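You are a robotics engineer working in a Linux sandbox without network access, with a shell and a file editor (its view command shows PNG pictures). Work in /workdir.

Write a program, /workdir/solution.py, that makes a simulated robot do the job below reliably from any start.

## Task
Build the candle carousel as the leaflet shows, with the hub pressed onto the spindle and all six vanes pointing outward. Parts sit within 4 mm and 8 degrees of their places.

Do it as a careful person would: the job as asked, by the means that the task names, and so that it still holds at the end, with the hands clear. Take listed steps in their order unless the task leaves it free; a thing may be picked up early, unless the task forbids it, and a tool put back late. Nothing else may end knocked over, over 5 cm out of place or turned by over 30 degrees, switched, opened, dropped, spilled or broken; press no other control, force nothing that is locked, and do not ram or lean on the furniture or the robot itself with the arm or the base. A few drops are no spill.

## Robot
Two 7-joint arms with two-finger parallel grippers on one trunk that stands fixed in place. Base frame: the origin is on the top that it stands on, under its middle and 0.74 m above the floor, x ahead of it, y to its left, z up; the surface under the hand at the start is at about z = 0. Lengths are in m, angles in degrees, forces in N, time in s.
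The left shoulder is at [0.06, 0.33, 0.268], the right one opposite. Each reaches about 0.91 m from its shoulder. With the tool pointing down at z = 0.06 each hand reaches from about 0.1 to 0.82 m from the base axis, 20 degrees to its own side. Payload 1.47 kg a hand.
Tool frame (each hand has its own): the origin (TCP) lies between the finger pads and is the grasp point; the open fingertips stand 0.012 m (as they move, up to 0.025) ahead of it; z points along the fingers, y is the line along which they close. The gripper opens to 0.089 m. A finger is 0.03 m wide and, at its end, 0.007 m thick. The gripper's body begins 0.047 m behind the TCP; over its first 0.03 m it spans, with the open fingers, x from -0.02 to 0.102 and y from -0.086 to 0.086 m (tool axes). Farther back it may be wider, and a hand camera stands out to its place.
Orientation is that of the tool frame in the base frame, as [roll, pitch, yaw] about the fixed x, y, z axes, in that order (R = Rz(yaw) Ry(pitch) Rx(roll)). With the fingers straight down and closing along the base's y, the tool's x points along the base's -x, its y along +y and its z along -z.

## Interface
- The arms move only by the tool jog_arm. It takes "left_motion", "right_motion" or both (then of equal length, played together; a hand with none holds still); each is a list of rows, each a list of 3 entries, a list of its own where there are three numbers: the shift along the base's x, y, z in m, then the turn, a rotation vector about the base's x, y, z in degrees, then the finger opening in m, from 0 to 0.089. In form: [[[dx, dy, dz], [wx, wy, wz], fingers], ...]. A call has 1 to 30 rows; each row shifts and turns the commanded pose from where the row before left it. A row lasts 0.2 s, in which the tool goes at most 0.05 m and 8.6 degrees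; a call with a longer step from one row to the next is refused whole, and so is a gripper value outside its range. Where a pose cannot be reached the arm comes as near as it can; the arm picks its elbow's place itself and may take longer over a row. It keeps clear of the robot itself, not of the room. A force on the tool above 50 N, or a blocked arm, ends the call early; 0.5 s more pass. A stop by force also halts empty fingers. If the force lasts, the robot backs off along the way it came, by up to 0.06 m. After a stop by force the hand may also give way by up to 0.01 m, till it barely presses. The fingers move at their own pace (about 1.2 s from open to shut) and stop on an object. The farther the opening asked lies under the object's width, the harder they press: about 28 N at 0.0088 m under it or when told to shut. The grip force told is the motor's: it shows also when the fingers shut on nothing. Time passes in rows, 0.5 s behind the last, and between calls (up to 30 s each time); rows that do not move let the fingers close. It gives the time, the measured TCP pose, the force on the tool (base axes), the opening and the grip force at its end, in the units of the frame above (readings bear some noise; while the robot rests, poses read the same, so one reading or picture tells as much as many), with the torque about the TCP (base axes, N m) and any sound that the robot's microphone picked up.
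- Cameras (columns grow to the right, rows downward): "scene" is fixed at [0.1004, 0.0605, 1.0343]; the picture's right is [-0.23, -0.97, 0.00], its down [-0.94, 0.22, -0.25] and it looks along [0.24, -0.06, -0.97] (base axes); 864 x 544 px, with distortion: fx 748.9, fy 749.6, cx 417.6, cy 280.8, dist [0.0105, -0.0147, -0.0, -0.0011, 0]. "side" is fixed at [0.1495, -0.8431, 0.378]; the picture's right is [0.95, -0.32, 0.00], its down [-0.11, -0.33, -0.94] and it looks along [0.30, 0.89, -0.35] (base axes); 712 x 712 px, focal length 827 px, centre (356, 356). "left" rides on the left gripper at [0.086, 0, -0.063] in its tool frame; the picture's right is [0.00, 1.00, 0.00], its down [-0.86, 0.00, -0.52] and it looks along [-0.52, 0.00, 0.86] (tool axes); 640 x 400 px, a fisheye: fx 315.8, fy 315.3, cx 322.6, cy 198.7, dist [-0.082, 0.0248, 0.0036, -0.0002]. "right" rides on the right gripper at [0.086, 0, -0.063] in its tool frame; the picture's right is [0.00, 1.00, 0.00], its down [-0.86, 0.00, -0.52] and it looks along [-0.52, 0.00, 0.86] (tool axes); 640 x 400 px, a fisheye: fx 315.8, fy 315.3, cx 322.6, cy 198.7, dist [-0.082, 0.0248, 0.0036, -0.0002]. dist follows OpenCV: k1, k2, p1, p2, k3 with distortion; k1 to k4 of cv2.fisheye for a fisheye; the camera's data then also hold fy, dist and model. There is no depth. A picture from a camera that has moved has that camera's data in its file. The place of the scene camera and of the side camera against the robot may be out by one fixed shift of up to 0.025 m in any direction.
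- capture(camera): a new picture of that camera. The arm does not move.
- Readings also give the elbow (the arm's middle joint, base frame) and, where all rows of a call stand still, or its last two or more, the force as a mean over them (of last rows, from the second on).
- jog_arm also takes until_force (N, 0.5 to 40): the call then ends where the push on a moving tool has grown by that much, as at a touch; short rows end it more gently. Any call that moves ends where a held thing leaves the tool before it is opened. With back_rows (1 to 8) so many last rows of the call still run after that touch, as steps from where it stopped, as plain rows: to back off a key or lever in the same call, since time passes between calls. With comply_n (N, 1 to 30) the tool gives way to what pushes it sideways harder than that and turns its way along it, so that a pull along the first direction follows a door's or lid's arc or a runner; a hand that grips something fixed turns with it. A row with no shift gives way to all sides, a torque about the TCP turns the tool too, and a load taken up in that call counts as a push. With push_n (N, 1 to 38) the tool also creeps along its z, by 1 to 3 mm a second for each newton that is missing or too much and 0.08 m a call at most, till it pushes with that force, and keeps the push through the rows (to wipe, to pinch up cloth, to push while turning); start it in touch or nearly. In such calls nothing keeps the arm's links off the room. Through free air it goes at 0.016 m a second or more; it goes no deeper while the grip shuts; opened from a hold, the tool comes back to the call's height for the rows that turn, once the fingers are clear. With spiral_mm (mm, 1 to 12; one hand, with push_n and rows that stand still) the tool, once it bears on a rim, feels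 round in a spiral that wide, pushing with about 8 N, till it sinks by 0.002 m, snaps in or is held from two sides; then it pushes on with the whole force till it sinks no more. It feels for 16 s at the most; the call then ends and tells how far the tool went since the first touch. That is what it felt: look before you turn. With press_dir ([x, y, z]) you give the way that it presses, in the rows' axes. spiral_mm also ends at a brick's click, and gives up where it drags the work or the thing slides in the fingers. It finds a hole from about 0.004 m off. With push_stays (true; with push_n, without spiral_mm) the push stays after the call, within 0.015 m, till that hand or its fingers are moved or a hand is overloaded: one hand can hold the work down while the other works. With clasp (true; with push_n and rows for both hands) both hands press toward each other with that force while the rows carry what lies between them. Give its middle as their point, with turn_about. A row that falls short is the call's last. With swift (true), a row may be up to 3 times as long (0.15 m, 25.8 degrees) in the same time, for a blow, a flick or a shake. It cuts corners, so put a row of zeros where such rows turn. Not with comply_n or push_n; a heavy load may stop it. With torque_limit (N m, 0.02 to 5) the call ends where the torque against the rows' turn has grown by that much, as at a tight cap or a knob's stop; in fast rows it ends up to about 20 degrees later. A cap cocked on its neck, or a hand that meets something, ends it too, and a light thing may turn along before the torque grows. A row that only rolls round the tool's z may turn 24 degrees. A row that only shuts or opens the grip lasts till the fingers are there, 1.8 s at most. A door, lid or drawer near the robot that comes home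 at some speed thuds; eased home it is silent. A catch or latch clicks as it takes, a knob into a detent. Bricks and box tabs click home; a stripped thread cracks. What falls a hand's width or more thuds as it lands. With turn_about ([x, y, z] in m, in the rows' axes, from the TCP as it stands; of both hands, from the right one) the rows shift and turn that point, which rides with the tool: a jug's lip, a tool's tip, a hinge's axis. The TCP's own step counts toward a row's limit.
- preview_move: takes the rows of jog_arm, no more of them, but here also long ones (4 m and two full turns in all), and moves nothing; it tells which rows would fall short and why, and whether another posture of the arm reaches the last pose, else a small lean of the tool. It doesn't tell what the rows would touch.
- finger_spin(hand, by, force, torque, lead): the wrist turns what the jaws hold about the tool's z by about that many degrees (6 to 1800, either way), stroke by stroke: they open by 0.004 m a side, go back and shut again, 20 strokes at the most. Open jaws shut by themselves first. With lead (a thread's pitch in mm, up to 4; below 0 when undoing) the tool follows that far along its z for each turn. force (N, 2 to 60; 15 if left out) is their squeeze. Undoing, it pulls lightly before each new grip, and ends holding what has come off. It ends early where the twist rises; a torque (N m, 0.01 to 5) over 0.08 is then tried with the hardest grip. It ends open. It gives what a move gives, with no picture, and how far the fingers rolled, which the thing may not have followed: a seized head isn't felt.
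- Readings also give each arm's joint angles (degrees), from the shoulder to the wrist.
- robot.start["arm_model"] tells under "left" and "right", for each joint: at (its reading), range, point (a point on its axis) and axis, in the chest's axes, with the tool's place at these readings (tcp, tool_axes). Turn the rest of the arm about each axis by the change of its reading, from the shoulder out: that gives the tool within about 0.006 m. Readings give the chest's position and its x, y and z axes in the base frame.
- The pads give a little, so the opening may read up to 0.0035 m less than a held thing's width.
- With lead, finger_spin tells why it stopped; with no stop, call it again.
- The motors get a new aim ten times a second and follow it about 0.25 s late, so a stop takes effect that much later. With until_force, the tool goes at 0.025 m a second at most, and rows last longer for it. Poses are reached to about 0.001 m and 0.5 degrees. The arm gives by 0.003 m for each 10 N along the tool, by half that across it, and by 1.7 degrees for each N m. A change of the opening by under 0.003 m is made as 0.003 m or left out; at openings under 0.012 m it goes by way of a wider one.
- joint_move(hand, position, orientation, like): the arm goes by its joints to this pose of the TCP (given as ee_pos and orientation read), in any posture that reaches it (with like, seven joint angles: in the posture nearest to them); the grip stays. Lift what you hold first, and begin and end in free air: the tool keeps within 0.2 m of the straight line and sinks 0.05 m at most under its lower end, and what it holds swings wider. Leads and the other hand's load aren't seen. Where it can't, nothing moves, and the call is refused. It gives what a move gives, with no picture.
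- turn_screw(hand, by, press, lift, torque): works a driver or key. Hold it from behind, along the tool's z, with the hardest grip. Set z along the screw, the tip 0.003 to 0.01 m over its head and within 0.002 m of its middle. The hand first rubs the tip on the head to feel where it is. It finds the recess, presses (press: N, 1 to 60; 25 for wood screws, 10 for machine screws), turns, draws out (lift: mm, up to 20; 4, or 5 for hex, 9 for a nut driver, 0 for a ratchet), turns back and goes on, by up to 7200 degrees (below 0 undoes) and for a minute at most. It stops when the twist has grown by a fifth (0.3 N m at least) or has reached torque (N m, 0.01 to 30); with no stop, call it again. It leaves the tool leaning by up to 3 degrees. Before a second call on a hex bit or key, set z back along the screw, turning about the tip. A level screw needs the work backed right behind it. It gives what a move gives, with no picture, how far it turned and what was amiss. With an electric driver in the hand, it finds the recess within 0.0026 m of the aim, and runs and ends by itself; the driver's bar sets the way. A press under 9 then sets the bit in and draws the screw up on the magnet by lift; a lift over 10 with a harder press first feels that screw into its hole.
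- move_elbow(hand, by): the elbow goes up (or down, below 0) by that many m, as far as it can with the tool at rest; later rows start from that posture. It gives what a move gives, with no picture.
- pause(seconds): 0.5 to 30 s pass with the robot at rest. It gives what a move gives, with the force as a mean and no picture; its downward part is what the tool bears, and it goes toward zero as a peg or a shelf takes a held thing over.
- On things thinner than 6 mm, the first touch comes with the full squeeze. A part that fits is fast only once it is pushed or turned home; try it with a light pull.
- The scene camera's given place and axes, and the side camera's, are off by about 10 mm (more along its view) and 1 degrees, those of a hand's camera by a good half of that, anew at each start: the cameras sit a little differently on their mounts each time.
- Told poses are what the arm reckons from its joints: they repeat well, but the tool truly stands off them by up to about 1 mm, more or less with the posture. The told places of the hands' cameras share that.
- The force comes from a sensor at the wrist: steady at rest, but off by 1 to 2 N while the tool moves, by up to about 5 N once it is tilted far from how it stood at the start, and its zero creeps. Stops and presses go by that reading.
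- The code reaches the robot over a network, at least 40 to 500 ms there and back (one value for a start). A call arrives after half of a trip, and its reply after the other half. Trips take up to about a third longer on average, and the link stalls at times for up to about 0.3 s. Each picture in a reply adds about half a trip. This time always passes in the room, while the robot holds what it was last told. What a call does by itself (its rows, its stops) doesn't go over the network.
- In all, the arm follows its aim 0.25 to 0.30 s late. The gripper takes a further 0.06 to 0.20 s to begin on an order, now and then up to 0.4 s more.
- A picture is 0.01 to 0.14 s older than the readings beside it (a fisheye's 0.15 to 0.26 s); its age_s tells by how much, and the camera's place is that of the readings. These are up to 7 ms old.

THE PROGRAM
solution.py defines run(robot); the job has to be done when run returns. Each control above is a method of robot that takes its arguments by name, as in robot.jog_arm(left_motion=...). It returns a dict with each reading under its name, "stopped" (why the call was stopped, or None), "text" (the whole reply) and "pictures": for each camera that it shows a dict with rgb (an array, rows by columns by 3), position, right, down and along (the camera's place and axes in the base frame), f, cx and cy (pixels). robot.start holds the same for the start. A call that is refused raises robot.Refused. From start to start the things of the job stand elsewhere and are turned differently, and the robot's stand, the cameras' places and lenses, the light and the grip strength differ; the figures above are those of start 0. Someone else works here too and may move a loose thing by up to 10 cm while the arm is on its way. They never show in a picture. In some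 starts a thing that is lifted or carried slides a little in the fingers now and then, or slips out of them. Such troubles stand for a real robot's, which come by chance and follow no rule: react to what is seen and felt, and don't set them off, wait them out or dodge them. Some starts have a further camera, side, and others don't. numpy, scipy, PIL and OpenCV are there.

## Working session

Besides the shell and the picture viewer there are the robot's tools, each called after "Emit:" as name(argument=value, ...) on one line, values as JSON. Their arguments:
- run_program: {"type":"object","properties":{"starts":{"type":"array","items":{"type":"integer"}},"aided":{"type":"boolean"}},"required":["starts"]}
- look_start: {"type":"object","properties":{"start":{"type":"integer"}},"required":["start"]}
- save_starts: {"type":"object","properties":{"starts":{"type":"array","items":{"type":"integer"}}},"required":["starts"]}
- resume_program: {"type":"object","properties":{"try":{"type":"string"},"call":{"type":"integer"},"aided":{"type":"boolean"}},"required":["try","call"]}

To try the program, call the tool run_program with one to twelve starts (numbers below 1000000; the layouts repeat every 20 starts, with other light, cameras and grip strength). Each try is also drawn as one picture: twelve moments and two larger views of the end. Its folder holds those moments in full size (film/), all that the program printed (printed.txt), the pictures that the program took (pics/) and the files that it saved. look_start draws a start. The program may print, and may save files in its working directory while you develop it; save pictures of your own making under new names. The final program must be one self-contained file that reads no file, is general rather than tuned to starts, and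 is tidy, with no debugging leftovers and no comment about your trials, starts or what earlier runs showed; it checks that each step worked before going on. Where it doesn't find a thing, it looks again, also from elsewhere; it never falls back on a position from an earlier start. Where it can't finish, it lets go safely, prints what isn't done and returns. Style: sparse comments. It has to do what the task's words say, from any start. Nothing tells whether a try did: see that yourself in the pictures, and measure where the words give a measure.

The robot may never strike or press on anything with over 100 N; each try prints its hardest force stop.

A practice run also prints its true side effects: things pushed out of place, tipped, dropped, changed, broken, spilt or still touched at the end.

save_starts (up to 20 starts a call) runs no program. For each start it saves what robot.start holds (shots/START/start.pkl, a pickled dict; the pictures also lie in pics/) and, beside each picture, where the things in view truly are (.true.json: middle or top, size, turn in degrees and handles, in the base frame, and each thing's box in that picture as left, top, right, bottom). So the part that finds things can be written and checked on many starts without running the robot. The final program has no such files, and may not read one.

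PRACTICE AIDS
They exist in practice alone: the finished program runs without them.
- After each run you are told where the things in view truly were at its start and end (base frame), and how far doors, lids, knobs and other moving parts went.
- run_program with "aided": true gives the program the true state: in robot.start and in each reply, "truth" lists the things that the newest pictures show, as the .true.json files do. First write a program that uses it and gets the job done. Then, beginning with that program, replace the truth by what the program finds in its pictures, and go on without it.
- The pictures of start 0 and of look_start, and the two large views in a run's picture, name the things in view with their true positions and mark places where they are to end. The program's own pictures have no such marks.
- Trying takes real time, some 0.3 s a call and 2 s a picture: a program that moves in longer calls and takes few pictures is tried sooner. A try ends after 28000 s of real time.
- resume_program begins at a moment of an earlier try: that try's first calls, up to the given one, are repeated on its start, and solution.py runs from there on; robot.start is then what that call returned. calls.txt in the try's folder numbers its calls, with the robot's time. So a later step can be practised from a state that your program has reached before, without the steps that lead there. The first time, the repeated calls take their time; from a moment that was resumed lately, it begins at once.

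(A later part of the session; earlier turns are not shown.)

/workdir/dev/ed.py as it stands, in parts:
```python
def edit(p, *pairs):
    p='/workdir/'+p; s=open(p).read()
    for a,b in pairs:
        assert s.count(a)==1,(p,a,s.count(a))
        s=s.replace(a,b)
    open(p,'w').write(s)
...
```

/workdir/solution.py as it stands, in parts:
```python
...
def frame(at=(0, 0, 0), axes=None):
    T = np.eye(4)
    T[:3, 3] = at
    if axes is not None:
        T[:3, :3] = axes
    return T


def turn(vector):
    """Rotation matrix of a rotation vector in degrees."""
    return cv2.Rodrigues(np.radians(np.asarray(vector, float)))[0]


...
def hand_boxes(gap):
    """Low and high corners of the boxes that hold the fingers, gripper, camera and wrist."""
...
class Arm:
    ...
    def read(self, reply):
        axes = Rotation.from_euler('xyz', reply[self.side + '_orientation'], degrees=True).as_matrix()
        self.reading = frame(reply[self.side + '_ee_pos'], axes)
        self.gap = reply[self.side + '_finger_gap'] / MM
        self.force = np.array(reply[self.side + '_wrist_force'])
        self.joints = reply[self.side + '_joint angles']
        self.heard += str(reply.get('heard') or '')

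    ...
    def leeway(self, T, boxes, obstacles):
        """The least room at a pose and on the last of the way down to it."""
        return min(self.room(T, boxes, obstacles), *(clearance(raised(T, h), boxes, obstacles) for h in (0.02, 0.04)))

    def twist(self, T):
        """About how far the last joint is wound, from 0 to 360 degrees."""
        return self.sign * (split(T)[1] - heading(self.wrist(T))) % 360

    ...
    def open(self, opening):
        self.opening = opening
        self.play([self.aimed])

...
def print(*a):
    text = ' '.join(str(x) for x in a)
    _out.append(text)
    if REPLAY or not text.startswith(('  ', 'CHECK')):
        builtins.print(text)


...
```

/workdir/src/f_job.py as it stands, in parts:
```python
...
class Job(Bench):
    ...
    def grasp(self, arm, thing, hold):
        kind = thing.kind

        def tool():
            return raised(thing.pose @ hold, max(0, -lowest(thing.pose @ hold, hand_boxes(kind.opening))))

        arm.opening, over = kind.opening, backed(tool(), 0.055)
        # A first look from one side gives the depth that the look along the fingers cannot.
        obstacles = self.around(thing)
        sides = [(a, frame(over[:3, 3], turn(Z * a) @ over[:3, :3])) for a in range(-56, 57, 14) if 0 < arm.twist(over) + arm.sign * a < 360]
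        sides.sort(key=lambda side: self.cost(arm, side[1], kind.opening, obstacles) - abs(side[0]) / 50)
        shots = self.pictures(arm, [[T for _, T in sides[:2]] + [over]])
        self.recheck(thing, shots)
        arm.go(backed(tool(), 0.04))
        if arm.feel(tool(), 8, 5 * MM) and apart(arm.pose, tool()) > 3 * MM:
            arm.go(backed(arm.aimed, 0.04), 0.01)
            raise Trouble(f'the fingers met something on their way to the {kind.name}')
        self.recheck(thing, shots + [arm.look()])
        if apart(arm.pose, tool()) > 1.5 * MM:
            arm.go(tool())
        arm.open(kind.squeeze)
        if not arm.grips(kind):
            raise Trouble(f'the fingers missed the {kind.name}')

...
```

```bash
cd /workdir; cat src/a_core.py src/c_vision.py; sed -n 272,285p src/f_job.py; cat build.py
```

```text
"""Builds the candle carousel: pillars, tree spindle, bridge, tapers, hub and vanes, in the leaflet's order."""
import contextlib
import copy

import cv2
import numpy as np
from scipy.spatial.transform import Rotation

MM = 0.001
X, Y, Z = np.eye(3)


# ---------------------------------------------------------------- geometry

def frame(at=(0, 0, 0), axes=None):
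    T = np.eye(4)
    T[:3, 3] = at
    if axes is not None:
        T[:3, :3] = axes
    return T


def turn(vector):
    """Rotation matrix of a rotation vector in degrees."""
    return cv2.Rodrigues(np.radians(np.asarray(vector, float)))[0]


def turn_of(axes):
    return Rotation.from_matrix(axes).as_rotvec(degrees=True)


def swing(a, b):
    """Rotation vector of the shortest turn from direction a to direction b."""
    axis = np.cross(a, b)
    return unit(axis) * np.degrees(np.arctan2(np.linalg.norm(axis), np.dot(a, b)))


def inverse(T):
    return frame(-T[:3, :3].T @ T[:3, 3], T[:3, :3].T)


def apply(T, points):
    return np.asarray(points) @ T[:3, :3].T + T[:3, 3]


def nudge(x):
    """Frame of a shift x[:3] in mm and a turn x[3:6] in degrees."""
    return frame(np.asarray(x[:3]) * MM, turn(x[3:6]))


def shifted(T, x):
    """T shifted (mm) and turned about its own origin (degrees), both in the base's axes."""
    return frame(T[:3, 3] + np.asarray(x[:3]) * MM, turn(x[3:6]) @ T[:3, :3])


def offset(A, B):
    """The shift and turn with which shifted takes A to B."""
    return np.r_[(B[:3, 3] - A[:3, 3]) / MM, turn_of(B[:3, :3] @ A[:3, :3].T)]


def spin(angle):
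    return frame(axes=turn(Z * angle))


def about(point, vector):
    """A turn about a point given in mm."""
    return frame(np.array(point) * MM, turn(vector)) @ frame(np.array(point) * -MM)


def raised(T, height):
    return frame(Z * height) @ T


def unit(v):
    return v / np.maximum(np.linalg.norm(v, axis=-1, keepdims=True), 1e-12)


def wrap(angle, period=360.0):
    return (angle + period / 2) % period - period / 2


def heading(v):
    return float(np.degrees(np.arctan2(v[1], v[0])))


def level(angle):
    return np.array([np.cos(np.radians(angle)), np.sin(np.radians(angle)), 0.0])


def apart(A, B):
    return float(np.linalg.norm(A[:3, 3] - B[:3, 3]))


def lean(T):
    return float(np.linalg.norm(swing(T[:3, 2], Z)))


# ---------------------------------------------------------------- shapes (given in mm)
# An outline has rows of: point, step along the edge, outward direction, tone.
# A tone weighs how the inside differs from the outside: brighter, yellower, or either way in brightness.

BRIGHT, DARK = (1, 0, 0), (-1, 0, 0)
BRASS, WAX, PALE, WALNUT, RED = (0.8, 0.3, 0), (0, 0.55, 0.3), (0.1, 1.5, 0.25), (0, -1.2, 0.5), (0, -0.4, 0)
BIRCH, LIGHT_WOOD, EITHER = (0.3, 1.0, 0.3), (0.3, 0.8, 0.6), (0, 0, 1)


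def outline(points, steps, outward, tone):
    return np.column_stack(np.broadcast_arrays(points * MM, steps * MM, outward, np.array(tone, float)))


def circle(radius, z, at=(0, 0), count=24):
    a = np.arange(count) * 2 * np.pi / count
    return np.column_stack([np.cos(a), np.sin(a), 0 * a]) * radius + [*at, z]


def ring(radius, z, tone, at=(0, 0), count=24):
    out = circle(1, 0, count=count)
    return outline(circle(radius, z, at, count), np.cross(Z, out) * 2 * np.pi * radius / count, out, tone)


def line(a, b, outward, tone, count=6):
    a, b = np.array(a, float), np.array(b, float)
    share = (np.arange(count)[:, None] + 0.5) / count
    return outline(a + share * (b - a), (b - a) / count, np.array(outward, float), tone)


def flanks(eye, profile, tone, pitch=5.0):
    """Both silhouette lines of an upright turned shape with a profile of (z, radius) sections."""
    e, rows = eye / MM, []
    for (z0, r0), (z1, r1) in zip(profile, profile[1:]):
        reach = r0 + (r1 - r0) * (e[2] - z0) / (z1 - z0)
        half = np.degrees(np.arccos(np.clip(reach / np.hypot(e[0], e[1]), -1, 1)))
        for out in (level(heading(e) - half), level(heading(e) + half)):
            rows.append(line(out * r0 + Z * z0, out * r1 + Z * z1, out, tone, int(np.ceil((z1 - z0) / pitch))))
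    return np.vstack(rows)


def arc(eye, radius, z, side, tone, count=8, width=65):
    """The stretch of a circle that bounds a turned shape at its foot (side 1) or at its head (side -1)."""
    out = np.copysign(1, side * (eye[2] - z * MM)) * np.array([level(heading(eye) + a) for a in np.linspace(-width, width, count)])
    return outline(out * radius + Z * z, np.cross(Z, out) * radius * np.radians(2 * width) / count, out - side * Z, tone)


def box_outline(eye, low, high, tone, pitch=3.0):
    """The edges of a box between a face that the eye sees and one that it does not."""
    e, corners, rows = eye / MM, np.array([low, high], float), []
    seen = np.array([e < low, e > high])
    for i, j, k in ((0, 1, 2), (1, 2, 0), (2, 0, 1)):
        for a, b in ((0, 0), (0, 1), (1, 0), (1, 1)):
            if seen[a, i] != seen[b, j]:
                ends, out = corners.copy(), np.zeros(3)
                ends[:, i], ends[:, j], out[i], out[j] = corners[a, i], corners[b, j], a - 0.5, b - 0.5
                ends[:, k] += 1, -1
                rows.append(line(*ends, out, tone, int(np.ceil((high[k] - low[k]) / pitch))))
    return np.vstack(rows)


# A solid is convex and has rows of a normal and an offset, with normal . p + offset <= 0 inside.

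def block(low, high):
    return np.column_stack([np.vstack([np.eye(3), -np.eye(3)]), np.r_[np.negative(high), low] * MM])


def post(low, high, at=(0, 0)):
    (z0, r0), (z1, r1) = low, high
    normals = circle(1, (r0 - r1) / (z1 - z0), count=14)
    sides = np.column_stack([normals, -(normals @ [*at, z0] + 0.974 * r0) * MM])
    return np.vstack([sides, [0, 0, 1, -z1 * MM], [0, 0, -1, z0 * MM]])


def placed(solids, T):
    back = inverse(T)
    return [solid @ back for solid in solids]


def hidden(eye, points, solids):
    """Which points lie behind one of the solids, seen from the eye."""
    out = np.zeros(len(points), bool)
    for solid in solids:
        start = solid[:, :3] @ eye + solid[:, 3] + 0.3 * MM
        rate = (points - eye) @ solid[:, :3].T
        cross = -start / np.where(np.abs(rate) < 1e-9, 1e-9, rate)
        enter = np.where(rate <= -1e-9, cross, 0).max(axis=1)
        leave = np.where(rate > -1e-9, cross, 1).min(axis=1)
        out |= enter < np.minimum(leave, 1)
    return out


def balls(points, radius):
    """Rows of a centre and a radius: the room that a thing takes up."""
    return np.column_stack([points, np.full(len(points), radius)]) * MM


def probes(inside, outside, bright=0.0, yellow=0.0):
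    """Rows of two points and the weights that scale the step in colour between them to about one."""
    inside, outside = np.broadcast_arrays(np.atleast_2d(inside), np.atleast_2d(outside))
    return np.column_stack([inside * MM, outside * MM, np.tile([bright, yellow], (len(inside), 1))])


def stem_probes(heights, offset, **step):
    return np.vstack([probes([0, 0, z], circle(offset, z, count=4), **step) for z in heights])


def side_probes(points, offset, **step):
    return np.vstack([probes(point, [point - Y * offset, point + Y * offset], **step) for point in np.array(points, float)])


# ---------------------------------------------------------------- pictures

class Shot:
    """A hand camera's picture with its lens, the poses that the robot told and the fingers' opening."""

    def __init__(self, picture, reading, gap):
        raw = picture['rgb'].astype(np.float32)
        self.rgb = cv2.GaussianBlur(raw, (0, 0), 0.6)
        logs = np.log(cv2.GaussianBlur(raw, (0, 0), 1.0) + 6)
        self.tones = np.dstack([logs[..., :2].mean(axis=2), logs @ np.float32([-1, 2, -1])])
        self.focal = np.array([picture['f'], picture.get('fy', picture['f'])])
        self.centre = np.array([picture['cx'], picture['cy']])
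        self.dist = np.asarray(picture['dist'], float)
        axes = np.column_stack([picture['right'], picture['down'], picture['along']])
        self.told = frame(picture['position'], Rotation.from_matrix(axes).as_matrix())
        self.reading, self.gap = reading, gap

    def correct(self, told_mount, fix):
        self.tool = self.told @ inverse(told_mount)
        self.fingers = placed(finger_solids(self.gap), self.tool)
        self.pose = self.tool @ MOUNT @ fix
        self.view = inverse(self.pose)

    def without(self, balls):
        """A copy that shows nothing where these balls are."""
        points, mask = apply(self.view, balls[:, :3]), np.zeros(self.rgb.shape[:2], np.uint8)
        for (u, v), radius in zip(self.project(points), balls[:, 3] / np.linalg.norm(points, axis=1) * self.focal[0]):
            cv2.circle(mask, (int(u), int(v)), int(radius), 1, -1)
        shot = copy.copy(self)
        shot.tones = np.where(mask[..., None], np.float32(np.nan), self.tones)
        return shot

    def project(self, points):
        """Pixels of points given in the camera's frame."""
        across = np.maximum(np.hypot(points[..., 0], points[..., 1]), 1e-9)
        a = np.arctan2(across, points[..., 2])
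        b, k = a * a, self.dist
        scale = a * (1 + b * (k[0] + b * (k[1] + b * (k[2] + b * k[3])))) / across
        return points[..., :2] * scale[..., None] * self.focal + self.centre

    def covers(self, pixels, margin=4):
        height, width = self.rgb.shape[:2]
        u, v = pixels[..., 0], pixels[..., 1]
        return ((u > margin) & (u < width - 1 - margin) & (v > margin) & (v < height - 1 - margin)
                & (np.linalg.norm(pixels - self.centre, axis=-1) < 0.485 * width - margin))

    def remoteness(self, point):
        """The distance to a point, which counts for more if the picture does not show it."""
        eye = self.pose[:3, 3]
        shown = self.covers(self.project(apply(self.view, point)), 35) and not hidden(eye, point[None], self.fingers)[0]
        return np.linalg.norm(point - eye) + (not shown)

    @staticmethod
    def sample(image, pixels):
        pixels = pixels.astype(np.float32)
        return cv2.remap(image, pixels[..., 0], pixels[..., 1], cv2.INTER_LINEAR, borderMode=cv2.BORDER_REPLICATE)

    def layer(self, grid, z, image):
        """The picture laid onto a grid at one height; not a number where it shows nothing of it."""
        points = grid + Z * z
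        pixels = self.project(apply(self.view, points))
        sparse = points[::3, ::3]
        behind = hidden(self.pose[:3, 3], sparse.reshape(-1, 3), self.fingers).reshape(sparse.shape[:2])
        behind = behind.repeat(3, 0).repeat(3, 1)[:grid.shape[0], :grid.shape[1]]
        out = self.sample(image, pixels)
        out[behind | ~self.covers(pixels)] = np.nan
        return out

    def trace(self, rows, T):
        """Pixels, steps along the edge and outward normals of an outline whose frame is T in the camera's."""
        at = self.project(apply(T, rows[:, :3]))
        along = self.project(apply(T, rows[:, :3] + 0.1 * rows[:, 3:6])) - at
        out = self.project(apply(T, rows[:, :3] + 1e-4 * rows[:, 6:9])) - at
        normal = unit(along)[:, ::-1] * [1, -1]
        span = np.clip(4 * np.linalg.norm(along, axis=1, keepdims=True), 1.0, 3.5)
        return at, unit(along) * span, normal * np.where(np.sum(normal * out, axis=1) < 0, -1, 1)[:, None]

    def slopes(self, at, along, normal, tone, reach):
        """Offsets along each normal, and how steeply the colour falls there as the tone asks."""
        steps = np.arange(-reach - 1.5, reach + 1.6, 0.5)
        path = at[:, None] + steps[:, None] * normal[:, None]
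        colour = sum(self.sample(self.rgb, path + k * along[:, None]) for k in (-1, -0.5, 0, 0.5, 1)) / 5
        mean = colour.mean(axis=1, keepdims=True) + 12
        fall = colour[:, :-4] - colour[:, 4:]
        bright, yellow = fall.sum(axis=2) / mean.sum(axis=2), (fall / mean) @ [-1, 2, -1]
        return steps[2:-2], tone[:, :1] * bright + tone[:, 1:2] * yellow + tone[:, 2:] * np.abs(bright)

    def edges(self, at, along, normal, tone, reach):
        """Offset and contrast of the best edge within reach along each normal."""
        steps, slope = self.slopes(at, along, normal, tone, reach)
        steps, before, middle, after = steps[1:-1], slope[:, :-2], slope[:, 1:-1], slope[:, 2:]
        peaks = np.where((middle >= before) & (middle > after) & (middle > 0), middle, 0)
        best = np.argmax(peaks * np.exp(-0.7 * (steps / reach) ** 2), axis=1)
        i = np.arange(len(at)), best
        bend = np.minimum(before[i] - 2 * middle[i] + after[i], -1e-6)
        return steps[best] + np.clip(0.25 * (before[i] - after[i]) / bend, -0.5, 0.5), peaks[i]


class Fit:
    """Robust least-squares match of outlines to pictures.

    A view is (shot, place, shape, solids): place(x) is the shape's frame in the camera's, shape(eye) is its
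    outline and the solids, in its frame, may hide it. x has a prior about zero; a spread of zero fixes it.
    """

    def __init__(self, views, spread, start=None, reaches=(6, 4, 2.5, 2)):
        self.views, spread = views, np.asarray(spread, float)
        self.x = np.zeros(len(spread)) if start is None else np.array(start, float)
        free = np.flatnonzero(spread)
        # The last unknown lets all edges lie a little out or in, as blur and shading make them.
        prior = np.diag(np.r_[spread[free], 0.15] ** -2.0)
        self.error = spread.copy()
        for reach in reaches:
            self.marks = [self.measure(view, reach) for view in views]
            trust = np.concatenate([mark[3] for mark in self.marks])
            miss = self.misses(self.x)
            slopes = np.column_stack([(self.misses(self.x + 0.01 * e) - miss) / 0.01 for e in np.eye(len(spread))[free]]
                                     + [np.ones(len(miss))])
            step = np.zeros(len(prior))
            for width in np.array([1.0, 0.7, 0.5, 0.45, 0.45, 0.45]) * reach:
                weight = 2.5 * trust / (1 + ((miss + slopes @ step) / width) ** 2) ** 2
                normal = slopes.T @ (slopes * weight[:, None]) + prior
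                step = -np.linalg.solve(normal, slopes.T @ (weight * miss) + prior @ np.r_[self.x[free], 0])
            self.x[free] += step[:-1]
            self.error[free] = np.sqrt(np.diag(np.linalg.inv(normal)))[:-1]
        self.good = (np.abs(miss + slopes @ step) < 1.0) & (trust > 0.3)
        self.count, self.faults = int(self.good.sum()), int((~self.good).sum())
        self.score = self.count / max(len(self.good), 20)

    def merit(self):
        return self.count - self.faults

    def measure(self, view, reach):
        shot, place, shape, solids = view
        T = place(self.x)
        eye = inverse(T)[:3, 3]
        rows = shape(eye)
        at, along, normal = shot.trace(rows, T)
        seen = np.flatnonzero(shot.covers(at) & ~hidden(eye, rows[:, :3], solids))
        if not len(seen):
            return rows[seen, :3], at[seen], normal[seen], np.zeros(0)
        offset, contrast = shot.edges(at[seen], along[seen], normal[seen], rows[seen, 9:], reach)
        return rows[seen, :3], at[seen] + offset[:, None] * normal[seen], normal[seen], np.clip((contrast - 0.03) / 0.12, 0, 1)

    def misses(self, x):
        return np.concatenate([np.sum((shot.project(apply(place(x), points)) - found) * normal, axis=1)
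                               for (shot, place, _, _), (points, found, normal, _) in zip(self.views, self.marks)])


def likeliest(shot, rows, frames, count=3):
    """Indices of the frames (in the camera's) at which an outline best lies on the picture's edges."""
    scores = []
    for T in frames:
        at, _, normal = shot.trace(rows, T)
        ends = shot.sample(shot.tones, np.stack([at - 2.5 * normal, at + 2.5 * normal], axis=1))
        fall = ends[:, 0] - ends[:, 1]
        slope = np.sum(fall * rows[:, 9:11], axis=1) + rows[:, 11] * np.abs(fall[:, 0])
        scores.append(np.mean(np.clip(slope, -0.1, 0.35) * shot.covers(at)))
    return np.argsort(scores)[::-1][:count]


def agreement(step):
    return np.clip(np.minimum(step, 4 - step), -0.5, 1)


def resemblance(shots, marks, poses):
    """How well the pictures show a part at each of many poses."""
    points = np.array([apply(T, marks[:, :6].reshape(-1, 3)) for T in poses])
    total, seen = 0, 0
    for shot in shots:
        pixels = shot.project(apply(shot.view, points))
        tones = shot.sample(shot.tones, pixels)
        step = np.sum((tones[:, ::2] - tones[:, 1::2]) * marks[:, 6:], axis=2)
        shown = shot.covers(pixels) & ~hidden(shot.pose[:3, 3], points.reshape(-1, 3), shot.fingers).reshape(len(poses), -1)
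        valid = shown[:, ::2] & shown[:, 1::2] & (step == step)
        total, seen = total + np.sum(agreement(step), axis=1, where=valid), seen + valid.sum(axis=1)
    return total / np.maximum(seen, 0.85 * min(len(shots), 2) * len(marks))


def climb(shots, marks, pose, sizes):
    """The likeliest pose near a given one, by ever smaller random steps."""
    random, middle = np.random.default_rng(0), frame(marks[:, :3].mean(axis=0))
    best = [pose @ middle]
    for size in sizes:
        poses = best + [shifted(T, size * random.normal(size=6) * [1, 1, 1.5, 1.5, 1.5, 1]) for T in best * (120 // len(best))]
        scores = resemblance(shots, marks, np.array(poses) @ inverse(middle))
        best = [poses[i] for i in np.argsort(-scores)[:6]]
    return best[0] @ inverse(middle)


def search(shots, marks, rest, turns, low, high, count=8, cell=2 * MM):
    """The best-scoring places of a part that rests in a given way between two corners of the table."""
    pad = int(np.ceil(np.abs(apply(rest, marks[:, :6].reshape(-1, 3))[:, :2]).max() * 1.42 / cell)) + 1
    size = np.ceil((np.array(high) - low) / cell).astype(int)
    xs, ys = (low[k] + cell * np.arange(-pad, size[k] + pad) for k in (0, 1))
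    grid = np.stack(np.broadcast_arrays(xs[:, None], ys[None], 0.0), axis=-1)
    layers = {}

    def window(k, point, weights):
        key = k, round(point[2] / cell)
        if key not in layers:
            layers[key] = shots[k].layer(grid, key[1] * cell, shots[k].tones)
        if key + weights not in layers:
            layers[key + weights] = layers[key] @ np.float32(weights)
        i, j = pad + np.round(point[:2] / cell).astype(int)
        return layers[key + weights][i:i + size[0], j:j + size[1]]

    best, best_turn = np.full(size, -1, np.float32), np.zeros(size)
    for angle in turns:
        T = spin(angle) @ rest
        total, seen = np.zeros(size, np.float32), np.zeros(size, np.float32)
        for inside, outside, weights in zip(apply(T, marks[:, :3]), apply(T, marks[:, 3:6]), marks[:, 6:]):
            for k in range(len(shots)):
                step = window(k, inside, tuple(weights)) - window(k, outside, tuple(weights))
                valid = step == step
                np.add(total, agreement(step), out=total, where=valid)
                seen += valid
        score = total / np.maximum(seen, 0.85 * min(len(shots), 2) * len(marks))
        best_turn[score > best] = angle
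        best = np.maximum(best, score)
    found = []
    for _ in range(count):
        i, j = np.unravel_index(np.argmax(best), best.shape)
        found.append((float(best[i, j]), frame(grid[i + pad, j + pad]) @ spin(best_turn[i, j]) @ rest))
        best[max(i - 10, 0):i + 11, max(j - 10, 0):j + 11] = -1
    return found


# ---------------------------------------------------------------- the job

ASIDE = [(0, 0), (0, 0), (1.2, 0), (-1.2, 0), (0, 1), (0, -1), (2.4, 0), (-2.4, 0), (0, 0)]
SIGHTING = {Bridge: (0.15, 0.15, 0.1, 0.02, 0.02, 0.1), Hub: (0.15, 0.15, 0.1, 0.02, 0.02, 0.1), Vane: (3, 3, 1, 0.7, 0.7, 8)}
SEATED = {Pillar: (0.3, 0.3, 0.4, 2, 2, 0), Spindle: (0.3, 0.3, 0.4, 2, 2, 0), Taper: (0.5, 0.5, 2, 2, 2, 0),
          Bridge: (1, 1, 2, 1, 1, 1), Hub: (1, 1, 2, 1, 1, 6), Vane: (1, 1, 2, 3, 3, 3)}
MISHAPS = 20


def centred(grip, hold):
    """The pose that a part takes in the tool's frame once the fingers have squared it up."""
    x = offset(frame(), grip @ hold)
"""python3 build.py [final] [NAME=value ...]: joins src/ into solution.py; lines ending in #dev are for development only."""
import glob, re, sys
def source(final=False, **flags):
    text = ''.join(open(f).read() for f in sorted(glob.glob('/workdir/src/*.py')))
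    if final:
        return ''.join(l for l in text.splitlines(True) if not l.rstrip().endswith('#dev'))
    flags = dict(dict(RESUME=None, STOP=None, DROP=None, REPLAY=False), **flags)
    return text + open('/workdir/dev/shim.py').read() + ''.join(f'{k} = {v!r}\n' for k, v in flags.items())
if __name__ == '__main__':
    flags = dict(a.split('=') for a in sys.argv[1:] if '=' in a)
    text = source('final' in sys.argv, **flags)
    compile(text, 'solution.py', 'exec')
    open('/workdir/solution.py', 'w').write(text)
    print(len(text.splitlines()), 'lines')
```

```bash
cd /workdir/dev; cat > e71.py <<'EOF'
from ed import *
edit('src/f_job.py',
('''        sides = [(a, frame(over[:3, 3], turn(Z * a) @ over[:3, :3])) for a in range(-56, 57, 14) if 0 < arm.twist(over) + arm.sign * a < 360]
''','''        sides = [(a, T) for a in range(-56, 57, 14) for T in [frame(over[:3, 3], turn(Z * a) @ over[:3, :3])]
                 if 0 < arm.twist(over) + arm.sign * a < 360 and arm.leeway(T, hand_boxes(kind.opening), obstacles) > 0]
'''))
EOF
PYTHONPATH=. python3 e71.py; cd ..; python3 build.py final; cat > dev/unused.py <<'EOF'
import ast,re,collections
s=open('/workdir/solution.py').read(); t=ast.parse(s)
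loads=collections.Counter(); stores=set()
for n in ast.walk(t):
    if isinstance(n,ast.Name): (loads.update([n.id]) if isinstance(n.ctx,ast.Load) else stores.add(n.id))
    elif isinstance(n,ast.Attribute): (loads.update([n.attr]) if isinstance(n.ctx,ast.Load) else stores.add(n.attr))
    elif isinstance(n,(ast.FunctionDef,ast.ClassDef)): stores.add(n.name)
print('never loaded:',[x for x in stores if not loads[x]])
for f in ast.walk(t):
    if isinstance(f,ast.FunctionDef):
        l={n.id for n in ast.walk(f) if isinstance(n,ast.Name) and isinstance(n.ctx,ast.Load)}
        st={n.id for n in ast.walk(f) if isinstance(n,ast.Name) and isinstance(n.ctx,ast.Store)}|{a.arg for a in f.args.args}
        u=st-l-{'_','self'}
        if u: print(f.name,u)
L=[len(x) for x in s.splitlines()]
print({k:sum(x>k for x in L) for k in (120,130,140)})
EOF
python3 dev/unused.py; grep -n "\.error\|lean(" solution.py; python3 -m pyflakes solution.py 2>&1 | head; python3 -m black --version
```

```text
1775 lines
never loaded: ['mishaps', '_', 'run', 'lean']
outline {'eye'}
outline {'eye'}
plan {'cost'}
lay_out {'cost'}
build {'mishaps'}
{120: 61, 130: 20, 140: 4}
94:def lean(T):
586:        self.error = spread.copy()
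599:            self.error[free] = np.sqrt(np.diag(np.linalg.inv(normal)))[:-1]
python3.13: No module named pyflakes
python3.13: No module named black
```

```bash
cd /workdir; grep -n "lean(\|\.error" dev/*.py | cut -c1-120 | head -5; for f in src/*.py; do awk -v f=$f 'length>128 && !/#dev$/ {print f":"NR": "$0}' $f; done
```

```text
dev/core.py:190:        self.error = spread.copy()
dev/core.py:202:            self.error[free] = np.sqrt(np.diag(np.linalg.inv(normal)))
dev/core_v0.py:190:        self.error = spread.copy()
dev/core_v0.py:202:            self.error[free] = np.sqrt(np.diag(np.linalg.inv(normal)))
dev/geo3.py:17:        print(side,gp,s.gap,f.score,(g0+f.x).round(2),f.error.round(2)); ims.append(draw(f,0,2,(100,230,5
src/a_core.py:140:     out = np.copysign(1, side * (eye[2] - z * MM)) * np.array([level(heading(eye) + a) for a in np.linspace(-width, width, count)])
src/b_parts.py:28:         for width, inner, outer, end in ((15.5, -0.6, 8.5, tip + 1.5), (12, 0, 17, tip - 6), (19, 1, 26, -14), (19, 1, 50, -28)):
src/b_parts.py:117:                           flanks(eye, [(138, 9), (159, 9)], PALE, 3), flanks(eye, [(161, 3.95), (171, 3.95), (177, 2.3)], PALE, 3),
src/b_parts.py:154:     room = np.vstack([balls(circle(36, 34, count=14), 9), balls(circle(27, 58, count=8), 14), balls(circle(27, 82, count=8), 10),
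src/b_parts.py:161:                        probes([[0, y, 32] for y in (-40, -33, 33, 40)], [[0, y, 32] for y in (-52, -58, 58, 52)], bright=1.5, yellow=3)])
src/b_parts.py:186:     marks = np.vstack([probes([x, 0, 12], [[x - 9, 0, 12], [x + 9, 0, 12], [x, 7, 12], [x, -7, 12]], bright=-2.5) for x in (-62, 0, 62)]
src/b_parts.py:187:                       + [probes([x, 5 * s, 12], [x, 20 * s, 6], yellow=-7) for x in (-70, -45, -20, 20, 45, 70) for s in (-1, 1)])
src/b_parts.py:203:     pinches = [T for a in range(0, 180, 15) for b in range(0, 360, 20) for T in pinching(Z * 12, level(a), turn(level(a) * b) @ Z, 10)]
src/b_parts.py:223:                           flanks(eye, [(1, 28), (23, 28)], LIGHT_WOOD, 3), flanks(eye, [(25, 8.5), (33, 8.3), (40, 4.5)], WAX, 3)])
src/b_parts.py:235:                + [T for a in range(0, 360, 90) for T in pinching((21, 0, 5.5), turn(X * a) @ Y, turn(X * a) @ Z, 2, (90, 75, 105))])
src/d_arm.py:88:         return max(0, (0.30 - reach) / 0.07, (reach - 0.58) / 0.08, (0.05 - wrist[0]) / 0.07, (abs(self.twist(T) - 180) - 120) / 46)
src/f_job.py:65:         failed = sum(0.45 * (np.abs(offset(T, tool)).max() < 25) + 0.15 * (np.linalg.norm(arm.wrist(T) - arm.wrist(tool)) < 0.03)
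src/f_job.py:133:         return self.pictures(arm, [[viewpoint(np.array([x, y * arm.sign, 0]), 0.42, yaw * arm.sign, slope)] for x, y, yaw, slope in places])
src/f_job.py:215:                 if score > 0.5 and total > 0.9 and self.lost(kind) and gap_between(probe.room(pose), self.obstacles()) > -6 * MM:
src/f_job.py:220:                         pose = pose @ spin(turned - wrap(turned, 90 if any(pillar.seat for pillar in self.all(Pillar)) else 180))
src/f_job.py:240:         starts = [entry for rest in kind.falls + kind.rests for entry in search(shots, kind.trail, rest, range(0, 360, 10), *WIDE, 6, 4 * MM)]
src/f_job.py:249:         return all(np.linalg.norm(middle(kind, pose) - middle(kind, thing.pose)) > 8 * MM for thing in self.known() if thing.kind is kind)
src/f_job.py:267:             fit = self.make_out(kind, fit.pose, sorted(self.close_ups(target) + shots, key=lambda shot: shot.remoteness(target))[:3])
src/f_job.py:328:                 picks = [(self.cost(arm, tool, kind.opening, obstacles) + 0.4 * overlap((tool @ MOUNT)[:3, 3], thing.room(), obstacles),
src/f_job.py:334:                 yield cost + 0.15 * rank + 0.15 * (apart(arm.pose, arm.home) < 0.02), thing, seat, arm, spin(a) @ hold, spin(b - a)
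src/f_job.py:349:             pairs = [(1.5 * i + 1.0 * (j < 2 and len(seats) > 4) + 4 * max(0, np.linalg.norm(weight + seat.place[:3, 0]) - 1), thing, seat)
src/f_job.py:391:             spots.sort(key=lambda spot: 0.3 * abs(np.linalg.norm(spot[:3] - arm.shoulder) - 0.45) - min(gap_between(spot[None], obstacles), 0.11))
src/f_job.py:395:                 cost = (first + self.cost(arm, T @ tool, kind.opening, obstacles) + 100 * max(0, 0.03 - gap_between(thing.room(pose), obstacles))
src/f_job.py:493:         stages = {Bridge: [(on_spindle, kind.depth, 45), (goal, 18)], Hub: [(on_spindle, kind.depth)]}.get(kind, [(goal, kind.depth)])
src/f_job.py:585:                        key=lambda way: self.cost(way[0], tool(way[1]), 36, obstacles) + np.linalg.norm(offset(way[0].pose, tool(way[1]))) / 200)
src/f_job.py:659:                                key=lambda way: self.cost(way[1], way[0].pose @ way[2], Vane.opening, self.obstacles(way[0], self.hub)))
```

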